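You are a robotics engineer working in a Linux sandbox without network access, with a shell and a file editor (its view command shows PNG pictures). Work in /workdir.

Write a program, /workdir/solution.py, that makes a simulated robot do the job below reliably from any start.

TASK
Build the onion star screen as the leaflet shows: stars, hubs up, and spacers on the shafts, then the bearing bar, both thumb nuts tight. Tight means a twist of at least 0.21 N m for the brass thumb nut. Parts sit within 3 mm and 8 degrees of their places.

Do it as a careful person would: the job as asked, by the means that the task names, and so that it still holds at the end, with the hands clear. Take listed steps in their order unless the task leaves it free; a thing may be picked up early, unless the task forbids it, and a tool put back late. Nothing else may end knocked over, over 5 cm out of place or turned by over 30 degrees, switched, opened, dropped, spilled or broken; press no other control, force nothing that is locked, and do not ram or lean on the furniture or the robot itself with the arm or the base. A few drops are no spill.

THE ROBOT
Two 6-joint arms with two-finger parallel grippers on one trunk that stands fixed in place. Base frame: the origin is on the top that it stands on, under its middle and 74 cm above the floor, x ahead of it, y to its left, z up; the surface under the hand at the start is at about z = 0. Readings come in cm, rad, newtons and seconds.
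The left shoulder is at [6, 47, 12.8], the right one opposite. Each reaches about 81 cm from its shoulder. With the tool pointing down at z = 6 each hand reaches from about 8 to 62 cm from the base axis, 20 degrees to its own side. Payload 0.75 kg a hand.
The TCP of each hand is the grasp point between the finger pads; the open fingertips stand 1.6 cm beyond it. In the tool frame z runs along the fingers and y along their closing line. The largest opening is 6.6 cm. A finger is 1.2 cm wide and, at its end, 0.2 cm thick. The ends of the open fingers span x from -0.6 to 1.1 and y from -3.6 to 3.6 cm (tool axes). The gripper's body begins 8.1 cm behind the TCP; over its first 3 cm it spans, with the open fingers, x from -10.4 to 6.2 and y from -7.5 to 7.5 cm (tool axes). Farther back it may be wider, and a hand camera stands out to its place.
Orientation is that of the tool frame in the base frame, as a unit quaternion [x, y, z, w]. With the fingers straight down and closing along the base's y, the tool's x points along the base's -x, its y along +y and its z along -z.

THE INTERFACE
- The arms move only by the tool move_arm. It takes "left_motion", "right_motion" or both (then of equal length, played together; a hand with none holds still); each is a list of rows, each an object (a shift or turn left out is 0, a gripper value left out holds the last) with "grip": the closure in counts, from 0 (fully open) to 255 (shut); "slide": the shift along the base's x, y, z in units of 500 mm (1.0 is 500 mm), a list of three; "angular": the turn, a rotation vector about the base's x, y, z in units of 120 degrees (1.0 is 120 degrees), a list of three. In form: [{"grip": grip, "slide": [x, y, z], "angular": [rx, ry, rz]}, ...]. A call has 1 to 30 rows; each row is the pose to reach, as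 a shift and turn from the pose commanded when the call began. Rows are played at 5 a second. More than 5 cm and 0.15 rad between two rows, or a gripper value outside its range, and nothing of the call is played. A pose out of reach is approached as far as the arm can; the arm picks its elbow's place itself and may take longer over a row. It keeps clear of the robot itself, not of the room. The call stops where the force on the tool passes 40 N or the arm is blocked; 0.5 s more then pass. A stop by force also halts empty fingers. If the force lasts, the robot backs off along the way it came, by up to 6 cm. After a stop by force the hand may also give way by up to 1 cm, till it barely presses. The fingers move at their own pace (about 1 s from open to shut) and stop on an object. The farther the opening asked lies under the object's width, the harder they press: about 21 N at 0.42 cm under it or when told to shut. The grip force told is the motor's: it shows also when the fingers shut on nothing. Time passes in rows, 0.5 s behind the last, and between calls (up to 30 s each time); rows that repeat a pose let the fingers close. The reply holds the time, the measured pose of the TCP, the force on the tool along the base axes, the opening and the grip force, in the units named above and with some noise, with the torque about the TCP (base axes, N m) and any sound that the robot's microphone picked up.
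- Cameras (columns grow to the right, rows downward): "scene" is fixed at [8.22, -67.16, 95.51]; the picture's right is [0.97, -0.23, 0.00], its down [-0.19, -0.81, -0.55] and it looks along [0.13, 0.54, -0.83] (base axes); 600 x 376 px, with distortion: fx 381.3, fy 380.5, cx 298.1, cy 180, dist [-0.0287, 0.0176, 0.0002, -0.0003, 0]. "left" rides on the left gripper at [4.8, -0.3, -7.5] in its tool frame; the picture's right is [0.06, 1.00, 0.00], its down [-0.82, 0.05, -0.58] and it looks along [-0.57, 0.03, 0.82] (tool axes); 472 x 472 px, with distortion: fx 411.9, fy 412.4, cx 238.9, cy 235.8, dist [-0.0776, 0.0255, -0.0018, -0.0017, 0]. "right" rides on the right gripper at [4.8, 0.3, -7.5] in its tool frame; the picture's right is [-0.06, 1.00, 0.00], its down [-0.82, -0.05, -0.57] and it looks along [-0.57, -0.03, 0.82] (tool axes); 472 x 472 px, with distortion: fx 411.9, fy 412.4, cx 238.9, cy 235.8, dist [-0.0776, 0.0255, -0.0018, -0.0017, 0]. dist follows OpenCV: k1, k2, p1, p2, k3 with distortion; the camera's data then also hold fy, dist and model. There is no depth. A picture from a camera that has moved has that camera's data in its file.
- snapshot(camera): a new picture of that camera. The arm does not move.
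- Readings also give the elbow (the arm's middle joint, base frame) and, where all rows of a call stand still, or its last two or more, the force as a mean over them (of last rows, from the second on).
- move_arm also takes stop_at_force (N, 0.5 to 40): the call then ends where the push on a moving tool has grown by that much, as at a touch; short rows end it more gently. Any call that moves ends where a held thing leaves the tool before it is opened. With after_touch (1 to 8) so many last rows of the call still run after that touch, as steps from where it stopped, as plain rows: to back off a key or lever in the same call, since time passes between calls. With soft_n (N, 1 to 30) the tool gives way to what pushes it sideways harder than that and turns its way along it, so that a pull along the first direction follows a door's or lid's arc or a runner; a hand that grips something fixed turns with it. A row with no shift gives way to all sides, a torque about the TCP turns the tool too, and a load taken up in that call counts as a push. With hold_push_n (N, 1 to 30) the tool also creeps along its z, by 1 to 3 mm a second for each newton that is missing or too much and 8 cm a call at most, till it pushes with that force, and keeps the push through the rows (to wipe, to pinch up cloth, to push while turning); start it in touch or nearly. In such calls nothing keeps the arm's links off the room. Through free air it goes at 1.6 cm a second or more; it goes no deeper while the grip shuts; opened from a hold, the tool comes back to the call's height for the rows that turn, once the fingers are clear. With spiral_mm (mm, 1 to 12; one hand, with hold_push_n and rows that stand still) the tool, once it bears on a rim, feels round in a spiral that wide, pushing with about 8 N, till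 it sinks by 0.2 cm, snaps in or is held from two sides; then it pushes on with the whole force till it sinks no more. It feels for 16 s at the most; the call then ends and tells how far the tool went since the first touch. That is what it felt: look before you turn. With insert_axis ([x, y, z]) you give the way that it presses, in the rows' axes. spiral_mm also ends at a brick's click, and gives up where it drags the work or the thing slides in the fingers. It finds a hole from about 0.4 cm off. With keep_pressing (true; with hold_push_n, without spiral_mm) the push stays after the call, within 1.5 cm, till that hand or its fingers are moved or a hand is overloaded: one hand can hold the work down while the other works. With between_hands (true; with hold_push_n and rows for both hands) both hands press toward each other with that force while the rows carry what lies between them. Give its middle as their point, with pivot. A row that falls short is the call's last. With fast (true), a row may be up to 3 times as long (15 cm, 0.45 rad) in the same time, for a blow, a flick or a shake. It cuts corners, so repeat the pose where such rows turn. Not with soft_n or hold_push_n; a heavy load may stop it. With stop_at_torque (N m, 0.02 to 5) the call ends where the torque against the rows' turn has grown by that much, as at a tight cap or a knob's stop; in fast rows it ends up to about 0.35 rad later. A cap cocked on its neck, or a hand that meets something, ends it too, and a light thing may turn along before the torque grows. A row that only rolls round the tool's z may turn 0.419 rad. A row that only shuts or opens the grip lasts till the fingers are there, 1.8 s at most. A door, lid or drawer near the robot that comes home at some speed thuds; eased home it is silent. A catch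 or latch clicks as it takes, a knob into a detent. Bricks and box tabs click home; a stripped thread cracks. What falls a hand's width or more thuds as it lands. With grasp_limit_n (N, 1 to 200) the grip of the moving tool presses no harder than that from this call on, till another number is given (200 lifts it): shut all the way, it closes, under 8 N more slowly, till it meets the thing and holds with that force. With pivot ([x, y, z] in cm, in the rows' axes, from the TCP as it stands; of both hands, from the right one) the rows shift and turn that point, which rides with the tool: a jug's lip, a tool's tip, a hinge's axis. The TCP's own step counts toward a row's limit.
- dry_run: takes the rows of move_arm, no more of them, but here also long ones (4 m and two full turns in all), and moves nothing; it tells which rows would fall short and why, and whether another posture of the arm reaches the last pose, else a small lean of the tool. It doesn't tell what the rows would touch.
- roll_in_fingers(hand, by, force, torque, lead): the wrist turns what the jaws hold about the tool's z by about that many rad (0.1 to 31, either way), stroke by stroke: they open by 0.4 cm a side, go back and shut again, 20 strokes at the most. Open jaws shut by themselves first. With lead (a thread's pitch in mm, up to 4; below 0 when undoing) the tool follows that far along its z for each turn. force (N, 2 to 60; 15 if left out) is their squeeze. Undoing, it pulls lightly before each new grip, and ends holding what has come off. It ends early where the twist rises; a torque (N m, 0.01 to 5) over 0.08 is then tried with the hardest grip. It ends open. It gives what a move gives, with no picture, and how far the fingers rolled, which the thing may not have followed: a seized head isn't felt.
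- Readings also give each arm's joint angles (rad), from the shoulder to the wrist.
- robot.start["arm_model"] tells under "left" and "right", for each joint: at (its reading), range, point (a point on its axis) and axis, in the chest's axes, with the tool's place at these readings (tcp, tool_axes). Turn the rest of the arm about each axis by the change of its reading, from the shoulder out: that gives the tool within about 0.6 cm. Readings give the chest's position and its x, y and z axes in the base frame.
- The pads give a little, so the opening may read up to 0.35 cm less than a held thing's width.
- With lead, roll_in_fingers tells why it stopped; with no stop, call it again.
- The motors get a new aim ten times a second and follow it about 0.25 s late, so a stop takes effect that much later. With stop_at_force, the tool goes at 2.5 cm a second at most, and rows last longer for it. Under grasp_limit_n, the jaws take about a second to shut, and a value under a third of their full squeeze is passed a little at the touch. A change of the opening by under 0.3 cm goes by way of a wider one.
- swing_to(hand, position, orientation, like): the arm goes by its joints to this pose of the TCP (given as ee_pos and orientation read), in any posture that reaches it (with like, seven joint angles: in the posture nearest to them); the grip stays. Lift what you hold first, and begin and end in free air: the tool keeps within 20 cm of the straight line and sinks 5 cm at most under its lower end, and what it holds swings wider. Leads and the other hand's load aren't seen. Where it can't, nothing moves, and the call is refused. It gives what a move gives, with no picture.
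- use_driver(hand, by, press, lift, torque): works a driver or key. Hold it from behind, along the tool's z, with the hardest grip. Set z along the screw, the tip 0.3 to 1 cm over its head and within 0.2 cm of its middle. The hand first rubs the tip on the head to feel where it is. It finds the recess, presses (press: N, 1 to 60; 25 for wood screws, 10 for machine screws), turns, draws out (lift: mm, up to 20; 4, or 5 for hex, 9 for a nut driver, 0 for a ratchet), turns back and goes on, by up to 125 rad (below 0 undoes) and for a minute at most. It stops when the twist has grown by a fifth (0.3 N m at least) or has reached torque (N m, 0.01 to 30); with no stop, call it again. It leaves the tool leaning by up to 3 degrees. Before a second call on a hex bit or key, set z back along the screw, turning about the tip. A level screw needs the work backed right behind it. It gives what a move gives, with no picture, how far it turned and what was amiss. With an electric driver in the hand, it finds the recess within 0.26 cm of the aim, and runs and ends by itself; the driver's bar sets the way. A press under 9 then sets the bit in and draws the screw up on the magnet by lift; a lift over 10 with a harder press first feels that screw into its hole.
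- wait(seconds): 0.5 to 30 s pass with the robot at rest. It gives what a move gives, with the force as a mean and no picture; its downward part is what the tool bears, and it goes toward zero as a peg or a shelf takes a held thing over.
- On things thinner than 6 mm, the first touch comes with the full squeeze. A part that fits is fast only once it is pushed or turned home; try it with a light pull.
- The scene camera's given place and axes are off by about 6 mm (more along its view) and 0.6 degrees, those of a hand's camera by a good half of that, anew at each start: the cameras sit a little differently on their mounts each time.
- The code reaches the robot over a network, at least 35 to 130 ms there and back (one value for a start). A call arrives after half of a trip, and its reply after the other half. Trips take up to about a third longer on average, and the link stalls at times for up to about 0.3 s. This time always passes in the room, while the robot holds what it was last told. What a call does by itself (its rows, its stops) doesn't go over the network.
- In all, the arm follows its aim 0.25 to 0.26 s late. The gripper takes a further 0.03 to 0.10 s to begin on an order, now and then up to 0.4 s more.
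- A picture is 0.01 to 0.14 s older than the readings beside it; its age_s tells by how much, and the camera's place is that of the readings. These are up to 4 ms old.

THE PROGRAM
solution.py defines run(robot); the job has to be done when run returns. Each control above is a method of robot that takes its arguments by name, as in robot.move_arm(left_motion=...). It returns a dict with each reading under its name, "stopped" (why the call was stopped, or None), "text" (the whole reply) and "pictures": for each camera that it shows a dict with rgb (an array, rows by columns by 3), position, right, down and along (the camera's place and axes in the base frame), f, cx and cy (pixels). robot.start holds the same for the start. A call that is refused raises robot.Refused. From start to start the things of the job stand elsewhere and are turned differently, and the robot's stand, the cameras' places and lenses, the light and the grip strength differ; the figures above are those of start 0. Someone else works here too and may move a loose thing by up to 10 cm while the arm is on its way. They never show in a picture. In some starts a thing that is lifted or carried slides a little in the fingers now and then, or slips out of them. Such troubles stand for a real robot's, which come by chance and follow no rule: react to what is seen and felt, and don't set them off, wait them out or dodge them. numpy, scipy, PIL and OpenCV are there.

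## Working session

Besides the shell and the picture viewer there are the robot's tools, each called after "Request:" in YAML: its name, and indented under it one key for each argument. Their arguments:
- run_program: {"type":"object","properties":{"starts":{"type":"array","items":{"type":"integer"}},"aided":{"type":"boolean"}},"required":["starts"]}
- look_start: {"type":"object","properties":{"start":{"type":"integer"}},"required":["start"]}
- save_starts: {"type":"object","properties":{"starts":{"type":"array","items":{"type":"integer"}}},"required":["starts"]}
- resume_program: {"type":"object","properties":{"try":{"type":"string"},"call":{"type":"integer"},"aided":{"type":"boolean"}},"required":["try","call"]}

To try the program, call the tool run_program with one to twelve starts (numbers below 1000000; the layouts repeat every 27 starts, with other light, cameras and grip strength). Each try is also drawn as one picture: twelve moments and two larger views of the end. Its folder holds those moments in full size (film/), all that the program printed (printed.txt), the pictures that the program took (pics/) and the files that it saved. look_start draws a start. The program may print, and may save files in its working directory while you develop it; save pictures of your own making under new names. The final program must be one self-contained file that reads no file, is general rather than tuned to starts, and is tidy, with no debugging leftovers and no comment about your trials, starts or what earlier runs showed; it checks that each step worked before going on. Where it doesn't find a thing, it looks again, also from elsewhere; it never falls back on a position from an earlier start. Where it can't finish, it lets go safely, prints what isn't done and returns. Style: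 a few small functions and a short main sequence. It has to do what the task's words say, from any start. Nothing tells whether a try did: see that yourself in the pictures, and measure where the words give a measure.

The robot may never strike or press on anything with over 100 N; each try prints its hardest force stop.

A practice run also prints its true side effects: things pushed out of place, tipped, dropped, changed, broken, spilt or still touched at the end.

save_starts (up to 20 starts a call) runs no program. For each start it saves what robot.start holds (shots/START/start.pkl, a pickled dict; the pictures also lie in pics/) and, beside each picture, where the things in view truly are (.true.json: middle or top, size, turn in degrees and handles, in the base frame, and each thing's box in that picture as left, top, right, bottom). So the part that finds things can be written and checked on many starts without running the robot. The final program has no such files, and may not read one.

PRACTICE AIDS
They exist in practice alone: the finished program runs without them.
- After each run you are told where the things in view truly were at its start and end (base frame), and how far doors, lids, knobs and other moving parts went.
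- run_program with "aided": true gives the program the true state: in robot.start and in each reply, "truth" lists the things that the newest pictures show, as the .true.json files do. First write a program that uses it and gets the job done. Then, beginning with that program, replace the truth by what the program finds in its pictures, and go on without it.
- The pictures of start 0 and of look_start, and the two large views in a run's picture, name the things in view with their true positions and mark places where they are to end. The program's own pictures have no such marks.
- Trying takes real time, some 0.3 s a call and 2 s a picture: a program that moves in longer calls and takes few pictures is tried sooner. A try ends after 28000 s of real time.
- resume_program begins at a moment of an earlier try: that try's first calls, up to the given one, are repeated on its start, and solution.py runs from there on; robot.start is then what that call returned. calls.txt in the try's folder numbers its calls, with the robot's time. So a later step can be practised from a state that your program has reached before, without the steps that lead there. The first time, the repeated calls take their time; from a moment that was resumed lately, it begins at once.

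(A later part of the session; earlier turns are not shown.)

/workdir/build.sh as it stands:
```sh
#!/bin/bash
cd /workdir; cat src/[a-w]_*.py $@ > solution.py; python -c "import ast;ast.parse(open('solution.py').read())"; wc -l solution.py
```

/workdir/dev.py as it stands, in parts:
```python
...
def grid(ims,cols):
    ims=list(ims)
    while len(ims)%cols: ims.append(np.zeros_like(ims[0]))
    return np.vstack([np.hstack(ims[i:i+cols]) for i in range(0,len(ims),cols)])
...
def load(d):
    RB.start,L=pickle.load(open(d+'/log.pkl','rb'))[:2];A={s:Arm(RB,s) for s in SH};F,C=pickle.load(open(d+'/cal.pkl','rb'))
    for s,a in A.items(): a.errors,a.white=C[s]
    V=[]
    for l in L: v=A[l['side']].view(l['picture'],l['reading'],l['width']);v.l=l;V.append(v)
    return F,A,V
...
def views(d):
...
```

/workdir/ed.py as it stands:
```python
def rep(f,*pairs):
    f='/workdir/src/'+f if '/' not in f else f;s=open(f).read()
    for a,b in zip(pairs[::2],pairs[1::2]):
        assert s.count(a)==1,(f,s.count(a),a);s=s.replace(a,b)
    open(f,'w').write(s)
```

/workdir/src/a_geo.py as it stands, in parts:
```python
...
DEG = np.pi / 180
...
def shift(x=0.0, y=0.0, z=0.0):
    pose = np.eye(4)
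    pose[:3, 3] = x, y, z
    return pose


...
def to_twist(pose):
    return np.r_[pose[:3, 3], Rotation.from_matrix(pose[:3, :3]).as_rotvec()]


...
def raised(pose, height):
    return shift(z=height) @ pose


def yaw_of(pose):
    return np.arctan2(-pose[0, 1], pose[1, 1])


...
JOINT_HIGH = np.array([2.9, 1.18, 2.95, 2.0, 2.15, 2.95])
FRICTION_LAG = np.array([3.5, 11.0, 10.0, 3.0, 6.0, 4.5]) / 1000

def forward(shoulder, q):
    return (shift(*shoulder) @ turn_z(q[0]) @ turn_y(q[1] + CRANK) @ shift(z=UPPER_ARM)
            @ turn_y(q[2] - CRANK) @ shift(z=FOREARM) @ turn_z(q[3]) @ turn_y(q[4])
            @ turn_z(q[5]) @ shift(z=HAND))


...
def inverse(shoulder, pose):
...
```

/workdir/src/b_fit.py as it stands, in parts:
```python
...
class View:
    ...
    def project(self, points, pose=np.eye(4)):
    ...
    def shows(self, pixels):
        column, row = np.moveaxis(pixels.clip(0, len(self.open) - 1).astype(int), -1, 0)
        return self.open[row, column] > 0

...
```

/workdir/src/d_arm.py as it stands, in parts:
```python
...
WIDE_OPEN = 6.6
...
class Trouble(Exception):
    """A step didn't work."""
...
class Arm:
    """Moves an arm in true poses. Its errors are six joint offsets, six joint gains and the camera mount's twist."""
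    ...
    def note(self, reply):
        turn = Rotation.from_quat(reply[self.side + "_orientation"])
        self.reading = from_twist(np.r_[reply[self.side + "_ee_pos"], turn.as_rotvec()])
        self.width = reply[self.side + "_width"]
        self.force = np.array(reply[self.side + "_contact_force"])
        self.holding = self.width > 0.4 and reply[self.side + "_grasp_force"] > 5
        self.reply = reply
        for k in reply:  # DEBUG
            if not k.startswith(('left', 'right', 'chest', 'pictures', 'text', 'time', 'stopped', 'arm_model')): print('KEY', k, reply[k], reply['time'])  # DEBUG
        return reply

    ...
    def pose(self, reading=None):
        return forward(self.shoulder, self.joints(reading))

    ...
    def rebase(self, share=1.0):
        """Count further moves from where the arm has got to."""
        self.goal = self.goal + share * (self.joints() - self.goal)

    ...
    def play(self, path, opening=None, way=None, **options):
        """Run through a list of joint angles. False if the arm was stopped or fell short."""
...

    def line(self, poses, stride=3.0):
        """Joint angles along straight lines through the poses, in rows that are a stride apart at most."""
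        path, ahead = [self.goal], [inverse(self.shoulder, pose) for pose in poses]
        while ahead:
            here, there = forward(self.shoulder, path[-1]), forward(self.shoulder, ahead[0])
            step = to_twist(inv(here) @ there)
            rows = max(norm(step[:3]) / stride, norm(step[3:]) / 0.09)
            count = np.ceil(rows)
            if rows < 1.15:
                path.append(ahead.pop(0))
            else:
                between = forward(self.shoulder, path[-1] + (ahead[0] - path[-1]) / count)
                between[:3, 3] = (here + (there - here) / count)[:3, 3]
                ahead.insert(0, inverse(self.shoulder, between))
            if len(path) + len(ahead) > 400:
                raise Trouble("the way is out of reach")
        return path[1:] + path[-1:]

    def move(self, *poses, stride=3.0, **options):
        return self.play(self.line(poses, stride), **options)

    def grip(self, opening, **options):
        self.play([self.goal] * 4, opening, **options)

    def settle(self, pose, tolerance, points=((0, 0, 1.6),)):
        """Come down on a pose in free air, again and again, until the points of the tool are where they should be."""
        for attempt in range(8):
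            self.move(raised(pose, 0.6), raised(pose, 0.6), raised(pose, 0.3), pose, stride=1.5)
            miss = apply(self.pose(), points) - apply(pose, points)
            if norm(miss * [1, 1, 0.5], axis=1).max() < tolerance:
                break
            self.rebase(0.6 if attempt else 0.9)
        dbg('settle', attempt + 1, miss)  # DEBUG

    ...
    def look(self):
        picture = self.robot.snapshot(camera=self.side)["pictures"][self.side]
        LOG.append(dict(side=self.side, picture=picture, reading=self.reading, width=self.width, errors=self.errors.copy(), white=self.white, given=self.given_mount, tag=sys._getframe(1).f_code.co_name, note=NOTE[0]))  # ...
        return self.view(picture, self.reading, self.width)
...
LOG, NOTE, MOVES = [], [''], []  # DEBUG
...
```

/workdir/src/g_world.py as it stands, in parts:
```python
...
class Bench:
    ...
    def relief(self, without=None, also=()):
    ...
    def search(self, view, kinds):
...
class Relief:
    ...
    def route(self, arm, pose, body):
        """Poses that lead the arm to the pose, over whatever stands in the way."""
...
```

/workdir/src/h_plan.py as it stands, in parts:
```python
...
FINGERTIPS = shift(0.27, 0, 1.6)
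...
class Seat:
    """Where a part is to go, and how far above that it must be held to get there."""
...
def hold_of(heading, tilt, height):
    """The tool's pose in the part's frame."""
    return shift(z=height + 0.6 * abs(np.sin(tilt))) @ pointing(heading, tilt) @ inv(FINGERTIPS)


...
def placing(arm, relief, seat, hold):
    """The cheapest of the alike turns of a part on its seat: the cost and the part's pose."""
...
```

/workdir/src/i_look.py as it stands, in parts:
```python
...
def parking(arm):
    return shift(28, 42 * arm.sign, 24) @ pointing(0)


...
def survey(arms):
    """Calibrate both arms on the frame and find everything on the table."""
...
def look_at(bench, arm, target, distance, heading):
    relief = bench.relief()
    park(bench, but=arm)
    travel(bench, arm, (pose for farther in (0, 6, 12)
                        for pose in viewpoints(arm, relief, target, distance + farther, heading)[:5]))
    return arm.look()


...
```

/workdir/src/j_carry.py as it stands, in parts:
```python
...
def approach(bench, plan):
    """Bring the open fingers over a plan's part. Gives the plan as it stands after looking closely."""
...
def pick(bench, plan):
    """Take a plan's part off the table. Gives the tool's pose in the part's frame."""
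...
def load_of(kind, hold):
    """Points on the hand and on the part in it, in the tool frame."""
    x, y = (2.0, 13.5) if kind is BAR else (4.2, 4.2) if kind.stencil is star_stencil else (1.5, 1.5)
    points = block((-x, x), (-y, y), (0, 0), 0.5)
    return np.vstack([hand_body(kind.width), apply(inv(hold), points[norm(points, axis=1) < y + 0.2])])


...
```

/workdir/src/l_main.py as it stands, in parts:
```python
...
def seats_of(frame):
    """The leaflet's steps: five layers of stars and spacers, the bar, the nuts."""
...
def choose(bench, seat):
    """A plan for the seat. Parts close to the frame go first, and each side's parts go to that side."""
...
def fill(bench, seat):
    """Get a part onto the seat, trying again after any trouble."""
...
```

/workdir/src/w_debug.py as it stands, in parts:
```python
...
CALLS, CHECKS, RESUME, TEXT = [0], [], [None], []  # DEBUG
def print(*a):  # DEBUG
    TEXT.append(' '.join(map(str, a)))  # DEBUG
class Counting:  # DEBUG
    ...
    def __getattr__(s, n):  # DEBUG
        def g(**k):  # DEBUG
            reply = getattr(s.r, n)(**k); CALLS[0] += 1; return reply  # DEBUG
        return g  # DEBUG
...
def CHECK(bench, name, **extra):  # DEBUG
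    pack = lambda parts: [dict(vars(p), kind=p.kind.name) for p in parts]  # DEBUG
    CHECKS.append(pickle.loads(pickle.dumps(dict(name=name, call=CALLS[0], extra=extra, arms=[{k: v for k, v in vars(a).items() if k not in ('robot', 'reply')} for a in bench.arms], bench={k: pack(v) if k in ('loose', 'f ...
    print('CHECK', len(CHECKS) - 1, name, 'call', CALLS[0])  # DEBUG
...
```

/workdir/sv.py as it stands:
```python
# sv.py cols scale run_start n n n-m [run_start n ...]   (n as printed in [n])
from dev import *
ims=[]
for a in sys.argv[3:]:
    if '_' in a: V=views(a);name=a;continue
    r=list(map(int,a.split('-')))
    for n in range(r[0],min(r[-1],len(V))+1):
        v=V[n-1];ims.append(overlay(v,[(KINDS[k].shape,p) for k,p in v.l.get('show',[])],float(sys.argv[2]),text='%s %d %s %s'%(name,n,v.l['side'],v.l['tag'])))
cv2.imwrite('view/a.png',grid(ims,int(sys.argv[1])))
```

```bash
cd /workdir && cat > src/x_set.py <<'EOF'
def work(robot):
    global FRICTION_LAG
    arms=[Arm(robot,'left'),Arm(robot,'right')]
    for a in arms: a.move(parking(a),opening=WIDE_OPEN,stride=2)
    rng=np.random.default_rng(0);L0=FRICTION_LAG.copy();L1=np.array([1,10,8,.5,5,1])/1e3;L2=np.array([0,10,8,0,5,0])/1e3;L3=np.array([2,10,8,1.5,5,2])/1e3
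    V=[(L0,.6,0),(L1,.6,0),(L1,.35,0),(L2,.6,0),(L3,.5,0),(L1,.5,1),(L1,.5,2),(L1,.5,3)]
    for arm,P in ((arms[0],shift(32.5,-6,18)@hold_of(-90*DEG,24*DEG,0)),(arms[0],shift(32.5,6,19)@hold_of(-60*DEG,8*DEG,0)),(arms[1],shift(32.5,-12,20)@hold_of(60*DEG,15*DEG,0))):
        arm.move(raised(P,3),stride=2);arm.rebase()
        E=[[] for v in V]
        for rep in range(6):
            for e,(lag,gain,mode) in zip(E,V):
                FRICTION_LAG=lag;pose=shift(*rng.normal(0,.5,2))@P
                arm.move(shift(*rng.normal(0,2,2),2)@pose,raised(pose,1),stride=2);arm.rebase();row=[]
                for k in range(6):
                    if mode==0: arm.move(raised(pose, 0.6), raised(pose, 0.6), raised(pose, 0.3), pose, stride=1.5)
                    else:
                        q=inverse(arm.shoulder,pose);d=inverse(arm.shoulder,raised(pose,.6))-q
                        if mode!=3: d=d+np.array([.009,0,0,.015,0,.02])
                        arm.play([q+d*t for t in ((1,1,.5,0,0) if mode==1 else (1,1,0,0))])
                    row.append(to_twist(inv(shift(*(pose@FINGERTIPS)[:3,3]))@arm.pose()@inv(pose)@shift(*(pose@FINGERTIPS)[:3,3])))
                    arm.rebase(gain if k else .9)
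                e.append(row)
        for v,e in enumerate(np.array(E)): print(v,'xy',np.sqrt((e[...,:2]**2).sum(-1).mean(0)).round(2),'rms2+',np.sqrt((e[:,2:]**2).mean((0,1))).round(3))
        arm.move(raised(P,4),parking(arm),stride=2)
EOF
./build.sh src/x_set.py
```

```text
1367 solution.py
```

Request:
run_program:
  starts: [8]

```text
start 8: the program ran to its end; ended at 1650 s after 1016 calls; force stops 0; side effects: none; picture: runs/026_start8/film.png
truly, at the start (base frame, cm): cleaning star middle [17.7, 34.3, 1.1], turned 78.0 degrees; hex spacer middle [40.3, 9.6, 1.1], turned 8.0 degrees; cleaning star middle [19.2, -6.2, 1.1], turned -161.0 degrees; hex spacer middle [14.8, -15.0, 1.1], turned -167.0 degrees; cleaning star middle [46.4, -9.0, 1.1], turned 168.0 degrees; hex spacer middle [18.2, 14.4, 1.1], turned 143.0 degrees; cleaning star middle [52.6, -47.5, 1.1], turned 70.0 degrees; hex spacer middle [22.2, -23.5, 1.1], turned -164.0 degrees; cleaning star middle [22.0, 5.8, 1.1], turned 171.0 degrees; hex spacer middle [29.9, 15.6, 1.1], turned -22.0 degrees; cleaning star middle [31.0, -45.3, 1.1], turned 163.0 degrees; hex spacer middle [37.6, 15.7, 1.1], turned -121.0 degrees; cleaning star middle [36.7, -32.7, 1.1], turned 162.0 degrees; hex spacer middle [47.1, -27.5, 1.1], turned 133.0 degrees; cleaning star middle [36.7, 31.8, 1.1], turned -48.0 degrees; bearing bar middle [49.7, 17.9, 1.8], turned -90.0 degrees
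truly, at the end (base frame, cm): cleaning star middle [17.7, 34.3, 1.1], turned 78.0 degrees; hex spacer middle [40.3, 9.6, 1.1], turned 8.0 degrees; cleaning star middle [19.2, -6.2, 1.1], turned -161.0 degrees; hex spacer middle [14.8, -15.0, 1.1], turned -167.0 degrees; cleaning star middle [46.4, -9.0, 1.1], turned 168.0 degrees; hex spacer middle [18.2, 14.4, 1.1], turned 143.0 degrees; cleaning star middle [52.6, -47.5, 1.1], turned 70.0 degrees; hex spacer middle [22.2, -23.5, 1.1], turned -164.0 degrees; cleaning star middle [22.0, 5.8, 1.1], turned 171.0 degrees; hex spacer middle [29.9, 15.6, 1.1], turned -22.0 degrees; cleaning star middle [31.0, -45.3, 1.1], turned 163.0 degrees; hex spacer middle [37.6, 15.7, 1.1], turned -121.0 degrees; cleaning star middle [36.7, -32.7, 1.1], turned 162.0 degrees; hex spacer middle [47.1, -27.5, 1.1], turned 133.0 degrees; cleaning star middle [36.7, 31.8, 1.1], turned -48.0 degrees; bearing bar middle [49.7, 17.9, 1.8], turned -90.0 degrees
```

```bash
cd /workdir && cat runs/026_start8/log.txt | tail -30
```

```text
0 xy [0.36 0.21 0.23 0.21 0.21 0.21] rms2+ [0.184 0.111 0.389 0.004 0.004 0.005]
1 xy [0.18 0.14 0.13 0.1  0.08 0.09] rms2+ [0.076 0.067 0.319 0.004 0.003 0.003]
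2 xy [0.14 0.08 0.07 0.1  0.11 0.04] rms2+ [0.068 0.05  0.333 0.004 0.003 0.003]
3 xy [0.12 0.13 0.11 0.1  0.11 0.1 ] rms2+ [0.083 0.064 0.312 0.004 0.003 0.002]
4 xy [0.23 0.08 0.08 0.09 0.09 0.1 ] rms2+ [0.078 0.049 0.307 0.004 0.003 0.003]
5 xy [0.23 0.15 0.11 0.09 0.12 0.08] rms2+ [0.082 0.057 0.253 0.004 0.003 0.003]
6 xy [0.18 0.13 0.12 0.13 0.12 0.11] rms2+ [0.085 0.082 0.342 0.005 0.003 0.002]
7 xy [0.13 0.11 0.06 0.06 0.07 0.06] rms2+ [0.05  0.036 0.291 0.004 0.003 0.003]
0 xy [0.22 0.31 0.17 0.11 0.16 0.15] rms2+ [0.112 0.094 0.226 0.004 0.003 0.005]
1 xy [0.12 0.09 0.08 0.08 0.06 0.07] rms2+ [0.053 0.053 0.223 0.003 0.003 0.003]
2 xy [0.09 0.08 0.07 0.07 0.04 0.06] rms2+ [0.042 0.044 0.178 0.002 0.002 0.002]
3 xy [0.07 0.09 0.09 0.08 0.07 0.07] rms2+ [0.062 0.048 0.176 0.003 0.003 0.002]
4 xy [0.15 0.11 0.1  0.09 0.09 0.08] rms2+ [0.05  0.075 0.25  0.004 0.003 0.002]
5 xy [0.13 0.13 0.06 0.1  0.11 0.11] rms2+ [0.071 0.065 0.235 0.003 0.003 0.002]
6 xy [0.13 0.1  0.13 0.1  0.06 0.11] rms2+ [0.084 0.058 0.204 0.003 0.003 0.003]
7 xy [0.17 0.13 0.13 0.11 0.12 0.1 ] rms2+ [0.079 0.085 0.26  0.004 0.003 0.002]
0 xy [0.13 0.18 0.17 0.13 0.11 0.1 ] rms2+ [0.1   0.081 0.147 0.002 0.002 0.005]
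1 xy [0.16 0.11 0.1  0.08 0.08 0.09] rms2+ [0.07  0.054 0.141 0.002 0.002 0.003]
2 xy [0.16 0.14 0.13 0.11 0.07 0.08] rms2+ [0.067 0.074 0.15  0.003 0.002 0.003]
3 xy [0.1  0.09 0.13 0.1  0.09 0.09] rms2+ [0.07  0.075 0.154 0.002 0.002 0.003]
4 xy [0.12 0.11 0.13 0.06 0.1  0.06] rms2+ [0.07  0.061 0.144 0.002 0.002 0.002]
5 xy [0.23 0.1  0.12 0.14 0.08 0.08] rms2+ [0.089 0.059 0.191 0.003 0.002 0.001]
6 xy [0.2  0.12 0.14 0.09 0.1  0.13] rms2+ [0.066 0.094 0.124 0.003 0.002 0.002]
7 xy [0.1  0.11 0.11 0.14 0.1  0.09] rms2+ [0.089 0.064 0.128 0.002 0.002 0.002]
```

```bash
cd /workdir && export OMP_NUM_THREADS=1 && python - <<'EOF'
from ed import rep
rep('a_geo.py',"[3.5, 11.0, 10.0, 3.0, 6.0, 4.5]","[1.0, 10.0, 8.0, 0.5, 5.0, 1.0]")
rep('d_arm.py',"self.rebase(0.6 if attempt else 0.9)","self.rebase(0.35 if attempt else 0.7)","miss * [1, 1, 0.5]","miss * [1, 1, 0.35]","for attempt in range(8):","for attempt in range(10):",
"def line(self, poses, stride=3.0)","def line(self, poses, stride)","def move(self, *poses, stride=3.0,","def move(self, *poses, stride=2.6,","/ 0.09)","/ 0.08)")
import glob,re,numpy as np
for f in sorted(glob.glob('runs/02[015]_*/log.txt')):
    n=0;o=[]
    for l in open(f):
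        if l.startswith('=='): n=0;name=l[3:9]
        if ' hold [' in l:
            n+=1;v=np.array(eval(re.search(r'hold (\[.*?\])',l).group(1)));w=float(l.split(' w ')[1].split()[0])
            if w<.4 or abs(v[2])>.15 or abs(v[3:5]).max()>2 or (n>1 and (abs(v[:2]).max()>.08 or abs(v[5])>1.5)): o.append('%s#%d %s w%.1f'%(name,n,v.tolist(),w))
    print(f[5:-8],*o,sep='\n    ')
EOF
```

```text
020_start0
    spacer#2 [0.01, 0.02, -0.12, 0.7, -2.6, -2.6] w2.8
020_start1
    orange#2 [-0.01, 0.02, -0.21, 0.6, -0.2, 3.0] w2.8
    bearin#3 [0.01, 0.0, -0.26, 0.1, -0.2, -0.1] w4.0
    bearin#4 [-0.01, 0.0, -0.02, 0.2, 2.6, 0.2] w4.0
    thumb #1 [0.02, -0.04, -0.39, 0.2, -3.9, 17.1] w2.7
    thumb #2 [-0.07, 0.01, -0.22, 0.2, 4.2, 0.3] w2.7
020_start12
020_start5
021_start2
    green #1 [-0.19, -0.17, -0.26, 0.2, -0.1, 1.6] w0.0
    green #1 [0.08, -0.51, -0.17, 1.7, -0.8, -2.4] w0.0
    green #1 [-0.2, -0.28, -0.25, 0.5, -0.8, -0.6] w0.0
    green #1 [-0.16, -0.19, -0.15, 0.1, -0.7, 0.3] w0.0
    green #1 [-0.13, -0.16, -0.2, 0.0, 0.2, 0.9] w0.0
    green #1 [-0.25, -0.04, -0.23, -2.0, 2.9, 3.0] w0.0
021_start24
021_start26
    orange#2 [-0.0, -0.0, -0.05, -0.2, 0.0, 5.3] w2.8
    orange#1 [-0.05, 0.02, -0.25, 0.6, 1.8, 2.7] w2.8
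    orange#1 [0.04, -0.08, -0.39, -0.7, 0.0, 3.8] w2.8
    orange#2 [0.04, 0.0, 0.02, -0.0, 0.1, -2.9] w2.8
021_start4
025_start10
025_start14
025_start22
    green #2 [0.03, 0.01, -0.51, 0.1, 0.7, -5.9] w2.8
025_start3
    orange#2 [-0.01, 0.0, -0.08, -0.1, -0.3, 5.4] w2.8
    spacer#2 [-0.01, -0.0, -0.04, -0.0, 0.0, -13.9] w2.8
    bearin#2 [0.02, 0.01, -0.54, 0.4, -0.7, -0.2] w4.0
    thumb #1 [-0.55, 0.0, -0.14, 0.0, -0.9, 7.4] w0.0
025_start6
    orange#2 [-0.02, 0.01, -0.12, 0.4, 0.1, 2.9] w2.8
025_start7
025_start8
    orange#1 [-0.07, 0.05, -0.03, -1.0, 0.4, 0.0] w0.0
    bearin#4 [0.03, -0.0, 0.03, 0.1, -4.0, -0.3] w4.0
025_start9
    orange#1 [0.36, 0.12, 0.0, -1.9, -11.1, -2.6] w2.8
    orange#2 [0.27, -0.0, -0.02, 0.0, -7.9, -1.5] w2.8
```

```bash
cd /workdir
cat > src/x_drop.py <<'EOF'
def work(robot):
    bench = survey([Arm(robot, "left"), Arm(robot, "right")])
    seats=seats_of(bench.frame);rng=np.random.default_rng(int(abs(bench.frame[0,3])*1e4));N=int(rng.choice([2,5,8]))
    for seat in seats[:N]: fill(bench, seat)
    out=[]
    for seat in seats[N:]:
        try:
            plan=approach(bench,choose(bench,seat));arm=plan.arm;kind=seat.kind;hold=pick(bench,plan)
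            if plan.seat is not seat: seat=Seat(kind,seats[-1 if arm.sign>0 else -2].pose,seat.entry)
            pose=placing(arm,bench.relief(),seat,hold)[1];goal=raised(pose@hold,seat.entry+1.4)
            way=bench.relief().route(arm,goal,load_of(kind,hold))
            if way is None: arm.grip(6);raise Trouble('no way')
            path=arm.line(way,2.6);path+=path[-1:]*3;k=int(rng.uniform(.3,1)*(len(path)-3))
            n=[0];orig=arm.robot
            class Dropper:
                def move_arm(s,**kw):
                    for r in kw[arm.side+'_motion']:
                        n[0]+=1
                        if n[0]>k: r['grip']=60
                    return orig.move_arm(**kw)
            arm.robot=Dropper();arm.play(path[:k+4]);arm.robot=orig
            at=(forward(arm.shoulder,path[k])@inv(hold))[:3,3];arm.rebase();h=yaw_of(arm.pose());T=[];first=len(LOG)
            for turn in (0,70,-70):
                with suppress(Trouble): look_at(bench,arm,at*[1,1,0]+[0,0,2],30,h+turn*DEG);T+=TRUTH[0]
            out.append((kind.name,at,T,first,len(LOG)));print('DROP',kind.name,at.round(1),k,len(path),first);CHECK(bench,'drop')
        except Trouble as t: print('trouble',t)
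        pickle.dump(out,open('drops.pkl','wb'))
EOF
python - <<'EOF'
from ed import rep
rep('w_debug.py',"CALLS[0] += 1; return reply","CALLS[0] += 1; TRUTH[0] = reply.get('truth', []); return reply","def print(*a)","TRUTH = [[]]  # DEBUG\ndef print(*a)")
rep('d_arm.py',"'stopped', 'arm_model'","'stopped', 'arm_model', 'truth'","note=NOTE[0])","truth=TRUTH[0])")
EOF
./build.sh src/x_drop.py
```

```text
1371 solution.py
```

Request:
run_program:
  starts: [11,13,15,16]
  aided: true

```text
start 11: the program ran to its end; ended at 184 s after 96 calls; force stops 0; side effects: none; picture: runs/027_start11/film.png
truly, at the start (base frame, cm): cleaning star middle [23.5, 37.6, 1.1], turned 111.0 degrees; hex spacer middle [43.7, 4.6, 1.1], turned 39.0 degrees; cleaning star middle [10.5, -17.5, 1.1], turned -12.0 degrees; hex spacer middle [49.9, -21.1, 1.1], turned 60.0 degrees; cleaning star middle [16.3, 9.5, 1.1], turned 91.0 degrees; hex spacer middle [53.2, -38.1, 1.1], turned 41.0 degrees; cleaning star middle [28.9, -46.5, 1.1], turned 40.0 degrees; hex spacer middle [26.1, 14.8, 1.1], turned -115.0 degrees; cleaning star middle [23.2, 24.3, 1.1], turned -3.0 degrees; hex spacer middle [40.8, -12.3, 1.1], turned -109.0 degrees; cleaning star middle [40.5, -25.5, 1.1], turned 49.0 degrees; hex spacer middle [49.1, -4.2, 1.1], turned 63.0 degrees; cleaning star middle [22.8, -15.3, 1.1], turned 153.0 degrees; cleaning star middle [35.6, 36.8, 1.1], turned -10.0 degrees; bearing bar middle [49.5, 24.5, 1.8], turned -90.0 degrees; brass thumb nut middle [41.1, -3.1, 0.8], turned -32.0 degrees
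truly, at the end (base frame, cm): cleaning star middle [23.5, 37.6, 1.1], turned 111.0 degrees; hex spacer middle [43.7, 4.6, 1.1], turned 39.0 degrees; cleaning star middle [10.5, -17.5, 1.1], turned -12.0 degrees; hex spacer middle [49.9, -21.1, 1.1], turned 60.0 degrees; cleaning star middle [16.3, 9.5, 1.1], turned 91.0 degrees; hex spacer middle [53.2, -38.1, 1.1], turned 41.0 degrees; cleaning star middle [28.9, -46.5, 1.1], turned 40.0 degrees; hex spacer middle [26.1, 14.8, 1.1], turned -115.0 degrees; cleaning star middle [23.2, 24.3, 1.1], turned -3.0 degrees; hex spacer middle [32.5, -1.0, 2.9], turned -90.0 degrees; hex spacer middle [49.1, -4.2, 1.1], turned 63.0 degrees; cleaning star middle [22.8, -15.3, 1.1], turned 153.0 degrees; hex spacer middle [62.6, -26.5, 1.1], turned -146.0 degrees; cleaning star middle [35.6, 36.8, 1.1], turned -10.0 degrees; bearing bar middle [49.5, 24.5, 1.8], turned -90.0 degrees; brass thumb nut middle [41.1, -3.1, 0.8], turned -32.0 degrees
h, seat)
                           ~~~~^^^^^^^^^^^^^
  File "solution.py", line 1293, in fill
    carry_out(bench, plan)
    ~~~~~~~~~^^^^^^^^^^^^^
  File "solution.py", line 1280, in carry_out
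    raise SystemError('not seated')  # DEBUG
    ^^^^^^^^^^^^^^^^^^^^^^^^^^^^^^^
SystemError: not seated

start 13: the program ran to its end; ended at 891 s after 452 calls; force stops 0; side effects: none; picture: runs/027_start13/film.png
truly, at the start (base frame, cm): cleaning star middle [21.4, 44.0, 1.1], turned -7.0 degrees; hex spacer middle [17.4, 19.6, 1.1], turned 136.0 degrees; cleaning star middle [41.6, -10.8, 1.1], turned 179.0 degrees; hex spacer middle [18.1, -2.9, 1.1], turned -14.0 degrees; cleaning star middle [37.4, 16.2, 1.1], turned 22.0 degrees; hex spacer middle [18.6, 27.6, 1.1], turned -92.0 degrees; cleaning star middle [62.0, -34.1, 1.1], turned -64.0 degrees; hex spacer middle [36.5, -25.5, 1.1], turned -78.0 degrees; cleaning star middle [20.7, 9.6, 1.1], turned -139.0 degrees; hex spacer middle [23.2, -10.0, 1.1], turned -16.0 degrees; cleaning star middle [42.5, -41.1, 1.1], turned -18.0 degrees; hex spacer middle [50.1, -24.5, 1.1], turned -118.0 degrees; cleaning star middle [25.8, -47.1, 1.1], turned 133.0 degrees; hex spacer middle [44.1, 4.6, 1.1], turned -48.0 degrees; cleaning star middle [35.1, 42.6, 1.1], turned 80.0 degrees; bearing bar middle [49.5, 24.5, 1.8], turned -90.0 degrees
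truly, at the end (base frame, cm): cleaning star middle [32.5, 4.9, 2.9], turned -90.0 degrees; hex spacer middle [22.9, -6.3, 1.1], turned -57.0 degrees; cleaning star middle [32.5, -6.9, 9.4], turned 150.0 degrees; hex spacer middle [32.5, -1.0, 7.3], turned -30.0 degrees; cleaning star middle [32.5, -1.0, 5.1], turned 32.0 degrees; cleaning star middle [32.5, -6.9, 7.3], turned -30.0 degrees; cleaning star middle [32.5, 4.7, 13.4], turned -132.0 degrees; cleaning star middle [53.3, -11.1, 2.4], turned 81.0 degrees; hex spacer middle [41.4, -12.8, 1.1], turned -22.0 degrees; cleaning star middle [32.5, -6.9, 2.9], turned -149.0 degrees; hex spacer middle [40.1, 2.3, 1.1], turned -75.0 degrees; cleaning star middle [32.5, 4.9, 7.3], turned -33.0 degrees; bearing bar middle [43.8, 10.4, 0.4], turned -91.0 degrees; brass thumb nut middle [45.2, -23.9, 0.8], turned -75.0 degrees; brass thumb nut middle [35.9, -17.1, 1.4], turned -97.0 degrees; star screen leaflet middle [63.8, -3.4, 13.3], turned -90.0 degrees
KEY heard thud 637.9
KEY heard thud 799.4
KEY heard thud 836.1

start 15: the program ran to its end; ended at 894 s after 463 calls; force stops 0; side effects: none; picture: runs/027_start15/film.png
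truly, at the start (base frame, cm): cleaning star middle [25.4, 23.1, 1.1], turned -114.0 degrees; hex spacer middle [58.7, 22.1, 1.1], turned -74.0 degrees; cleaning star middle [22.0, -6.8, 1.1], turned -116.0 degrees; hex spacer middle [35.6, 23.8, 1.1], turned -47.0 degrees; cleaning star middle [38.0, 12.4, 1.1], turned 176.0 degrees; hex spacer middle [38.8, -13.5, 1.1], turned -70.0 degrees; cleaning star middle [33.8, -45.2, 1.1], turned 48.0 degrees; hex spacer middle [19.7, -20.3, 1.1], turned 148.0 degrees; cleaning star middle [20.1, 9.9, 1.1], turned 170.0 degrees; hex spacer middle [42.0, -5.2, 1.1], turned -40.0 degrees; cleaning star middle [20.1, -44.2, 1.1], turned -91.0 degrees; hex spacer middle [41.1, 4.3, 1.1], turned -30.0 degrees; cleaning star middle [39.2, -29.7, 1.1], turned 102.0 degrees; hex spacer middle [29.4, -21.0, 1.1], turned 39.0 degrees; cleaning star middle [32.4, 36.1, 1.1], turned 36.0 degrees; bearing bar middle [48.7, 18.3, 1.8], turned -92.0 degrees
truly, at the end (base frame, cm): cleaning star middle [27.9, 9.1, 1.2], turned 151.0 degrees; hex spacer middle [47.3, -24.8, 1.5], turned 2.0 degrees; cleaning star middle [26.4, -5.7, 1.2], turned -69.0 degrees; hex spacer middle [47.2, 4.3, 1.1], turned 134.0 degrees; cleaning star middle [32.5, -6.0, 5.1], turned 146.0 degrees; hex spacer middle [32.5, -6.0, 7.3], turned -154.0 degrees; cleaning star middle [32.5, -11.9, 2.9], turned 90.0 degrees; hex spacer middle [18.7, -16.8, 1.1], turned -134.0 degrees; cleaning star middle [32.5, -0.1, 7.3], turned 150.0 degrees; hex spacer middle [32.5, -6.0, 2.9], turned -33.0 degrees; cleaning star middle [20.3, -42.6, 1.1], turned -92.0 degrees; hex spacer middle [32.5, -0.1, 5.1], turned -31.0 degrees; cleaning star middle [32.5, -11.9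, 7.3], turned 150.0 degrees; hex spacer middle [32.5, -11.9, 5.1], turned -30.0 degrees; cleaning star middle [32.5, -0.1, 2.9], turned -30.0 degrees; bearing bar middle [43.3, 2.4, 0.4], turned -79.0 degrees
Trying again: the spacer isn't in the fingers.
KEY heard thud 611.2
KEY heard thud 836.2

start 16: the program ran to its end; ended at 894 s after 396 calls; force stops 0; side effects: none; picture: runs/027_start16/film.png
truly, at the start (base frame, cm): cleaning star middle [7.3, 28.4, 1.1], turned -120.0 degrees; hex spacer middle [39.2, 20.8, 1.1], turned -42.0 degrees; cleaning star middle [13.7, -23.3, 1.1], turned 126.0 degrees; hex spacer middle [38.7, -4.7, 1.1], turned -177.0 degrees; cleaning star middle [23.2, 7.1, 1.1], turned 114.0 degrees; hex spacer middle [24.3, -10.8, 1.1], turned 165.0 degrees; cleaning star middle [49.8, -40.6, 1.1], turned 77.0 degrees; hex spacer middle [23.3, -17.2, 1.1], turned 98.0 degrees; cleaning star middle [28.9, 26.8, 1.1], turned 24.0 degrees; hex spacer middle [25.8, -4.8, 1.1], turned 86.0 degrees; cleaning star middle [20.8, -40.5, 1.1], turned 83.0 degrees; hex spacer middle [46.5, -3.5, 1.1], turned -54.0 degrees; cleaning star middle [32.3, -33.8, 1.1], turned 169.0 degrees; cleaning star middle [21.6, 42.9, 1.1], turned 102.0 degrees; bearing bar middle [46.5, 28.9, 1.8], turned -90.0 degrees; brass thumb nut middle [44.2, -12.7, 0.8], turned -98.0 degrees
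truly, at the end (base frame, cm): cleaning star middle [16.1, 19.6, 1.1], turned -49.0 degrees; hex spacer middle [36.3, 6.8, 2.5], turned -43.0 degrees; cleaning star middle [20.1, -12.9, 1.1], turned 111.0 degrees; cleaning star middle [23.8, 8.0, 1.1], turned 34.0 degrees; hex spacer middle [10.6, 9.7, 1.1], turned -38.0 degrees; cleaning star middle [31.6, 12.3, 4.4], turned 22.0 degrees; cleaning star middle [40.1, -14.2, 1.1], turned 15.0 degrees; cleaning star middle [37.1, -22.6, 1.1], turned 175.0 degrees; cleaning star middle [27.3, 49.2, 1.1], turned 95.0 degrees; bearing bar middle [44.6, 19.3, 1.8], turned -89.0 degrees; brass thumb nut middle [44.2, -12.7, 0.8], turned -98.0 degrees; brass thumb nut middle [35.1, -14.2, 0.8], turned -94.0 degrees; star screen leaflet middle [63.9, 4.0, 13.3], turned -90.0 degrees; wooden rest middle [46.5, 28.9, 0.7], turned -90.0 degrees
KEY heard thud 360.6
KEY heard thud 597.5
KEY heard thud 663.4
KEY heard thud 738.8
KEY heard thud 782.1
KEY heard thud 860.3
```

```bash
cd /workdir && export OMP_NUM_THREADS=1 && cat > t10.py <<'EOF'
from dev import *
ims=[]
for d in sys.argv[1:]:
    V=views(d);D=pickle.load(open('runs/0%s_start%s/drops.pkl'%tuple(d.split('_')),'rb'))
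    for name,at,T,a,b in D:
        old=[t['centre'] for l in V.log[:a] for t in l['truth']]
        new={tuple(t['centre']):t for t in T if name.split()[-1] in t['name'] and min(norm(np.subtract(t['centre'],old),axis=1))>.15}
        print(d,a+1,name[:6],at.round(0),[(t['centre'],t.get('tilt')) for t in new.values()][-1:])
EOF
python t10.py 27_13 27_15 27_16; tail -22 runs/027_start11/log.txt | head -8; grep -h trouble runs/027*/log.txt
```

```text
27_13 82 orange [33.  5. 16.] [([32.5, 4.9, 7.3], 0)]
27_13 88 spacer [ 39. -10.  13.] [([38.4, -10.7, 1.9], 32)]
27_13 94 spacer [33.  5. 17.] [([22.9, -6.3, 1.1], 180)]
27_13 100 green  [33. -1. 16.] [([53.3, -11.1, 2.4], 145)]
27_13 106 spacer [39.  2. 11.] [([40.1, 2.3, 1.1], 0)]
27_13 112 orange [33. -6. 16.] [([32.5, -6.9, 9.4], 0)]
27_13 118 orange [33.  5. 18.] [([32.5, 4.7, 13.4], 7)]
27_13 124 bearin [43. 10. 11.] [([43.8, 10.4, 0.4], 0)]
27_13 130 thumb  [ 34. -14.  17.] []
27_13 136 thumb  [ 45. -22.   8.] [([45.2, -23.9, 0.8], 0)]
27_15 88 orange [32. -0. 17.] [([27.9, 9.1, 1.2], 174)]
27_15 94 spacer [ 32. -12.  17.] [([18.7, -16.8, 1.1], 180)]
27_15 100 spacer [32. -0. 16.] [([43.7, 2.8, 1.1], 0)]
27_15 106 green  [ 36. -25.  16.] [([20.3, -42.6, 1.1], 0)]
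27_15 112 spacer [42. -0. 13.] [([39.1, 0.2, 1.5], 90)]
27_15 118 orange [ 32. -12.  17.] [([26.4, -5.7, 1.2], 174)]
27_15 124 orange [32. -0. 16.] [([32.5, -0.1, 7.3], 0)]
27_15 130 bearin [39.  0. 13.] [([43.3, 2.4, 0.4], 0)]
27_15 136 thumb  [ 32. -18.  17.] []
27_15 142 thumb  [ 49. -24.  11.] []
27_16 48 spacer [32. -2. 16.] [([32.5, -1.9, 5.1], 0)]
27_16 54 spacer [35. 12. 16.] [([35.4, 6.9, 2.5], 0)]
27_16 60 green  [29.  5. 17.] [([23.9, 7.1, 1.8], 10)]
27_16 66 spacer [39.  2. 12.] [([39.1, -1.5, 1.1], 0)]
27_16 72 orange [ 37. -21.   9.] [([37.1, -22.6, 1.1], 0)]
27_16 78 orange [16. 19.  8.] [([16.1, 19.6, 1.1], 0)]
27_16 84 spacer [32. -2. 16.] [([32.5, -1.9, 7.3], 0)]
27_16 90 spacer [32. 10. 17.] [([23.3, -1.8, 1.5], 90)]
27_16 96 green  [37. -8. 18.] [([38.1, -12.8, 1.3], 170)]
27_16 102 spacer [32.  4. 17.] [([10.6, 9.7, 1.1], 0)]
27_16 108 orange [ 21. -12.  10.] [([20.1, -12.9, 1.1], 0)]
27_16 114 orange [32. 12. 18.] [([31.6, 12.3, 4.4], 124)]
27_16 120 bearin [43. 16. 10.] [([44.6, 19.3, 1.8], 6)]
27_16 126 thumb  [ 36. -12.  14.] []
  [37] sink 11.87 [-0.05, -0.01, -0.39, -0.0, 0.0, -0.0] [2.4, 2.8, 3.7] 3.7
  [37] sink 11.17 [-0.07, -0.03, -0.29, -0.1, -0.1, 0.0] [1.8, 2.8, 2.8] 3.7
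  [37] fall 4.06 heading 72.48
  [37] sink 8.52 [-0.03, 0.0, 0.02, -0.0, -0.7, 0.3] [1.8, 2.2, 4.0] 2.8
  [37] sink 5.87 [-0.07, -0.04, 0.04, -0.0, -0.5, 0.2] [1.9, 2.4, 4.1] 2.8
  [38] seated [-0.06, 0.01, -0.17, -0.1, -0.0, -0.0] 0.49
  [39] seated [-0.05, 0.0, -0.15, 0.1, -0.1, 0.0] 0.48
  [40] seated [-0.05, -0.03, -0.2, 0.1, 0.0, 0.0] 0.46
CHECK 5 trouble call 182
trouble the orange star has moved
trouble the thumb nut isn't where it was
```

```bash
cd /workdir && export OMP_NUM_THREADS=1 && python sv.py 4 0.8 27_11 38 27_13 88 118 130 27_15 88 112 118 136 27_16 54 60 96 114
```

```text
(no output)
```

View /workdir/view/a.png

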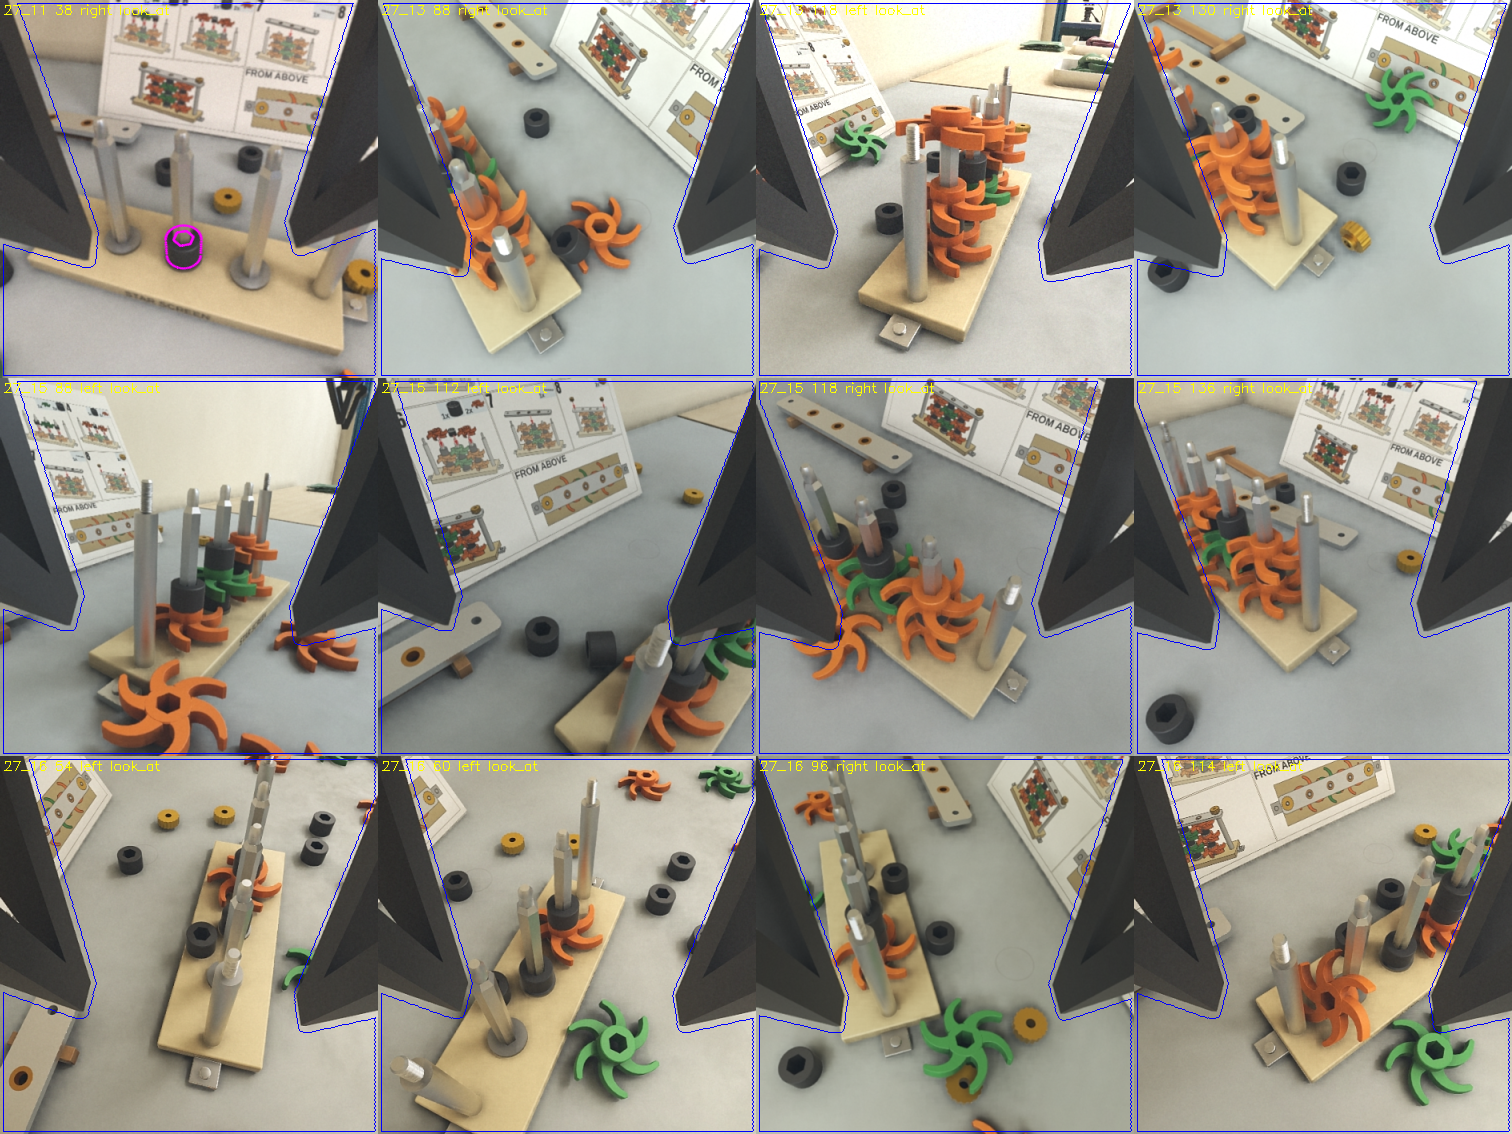

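```bash
cd /workdir && export OMP_NUM_THREADS=1
grep -n "seek.*\[\[" runs/020_start1/log.txt | head -3; python - <<'EOF'
from dev import *
ims=[]
def crop(d,n,p,r=3.2):
    v=views(d)[n-1];u=v.project(np.array(p,float));s=r*412/norm(v.camera[:3,3]-p)
    if not v.shows(u): return
    M=np.array([[s/150,0,u[0]-s],[0,s/150,u[1]-s]]);im=cv2.warpAffine(v.picture['rgb'],M,(300,300),flags=cv2.WARP_INVERSE_MAP|cv2.INTER_CUBIC)[::-1,::-1,::-1].copy();cv2.putText(im,'%s %d'%(d,n),(3,14),0,.5,(0,0,255));ims.append(im)
for n in (149,150,152): crop('21_4',n,(29.8,-24.7,1))
for n in (130,131,132): crop('27_13',n,(35.9,-17.1,1.4))
V=views('20_1')
for n in range(len(V)-2,len(V)+1): crop('20_1',n,(19.7,-4.2,.8))
cv2.imwrite('view/a.png',grid(ims,4))
EOF
```

```text
310:  [141] seek right [[19.7, -4.2, -0.4]] missing 0
```

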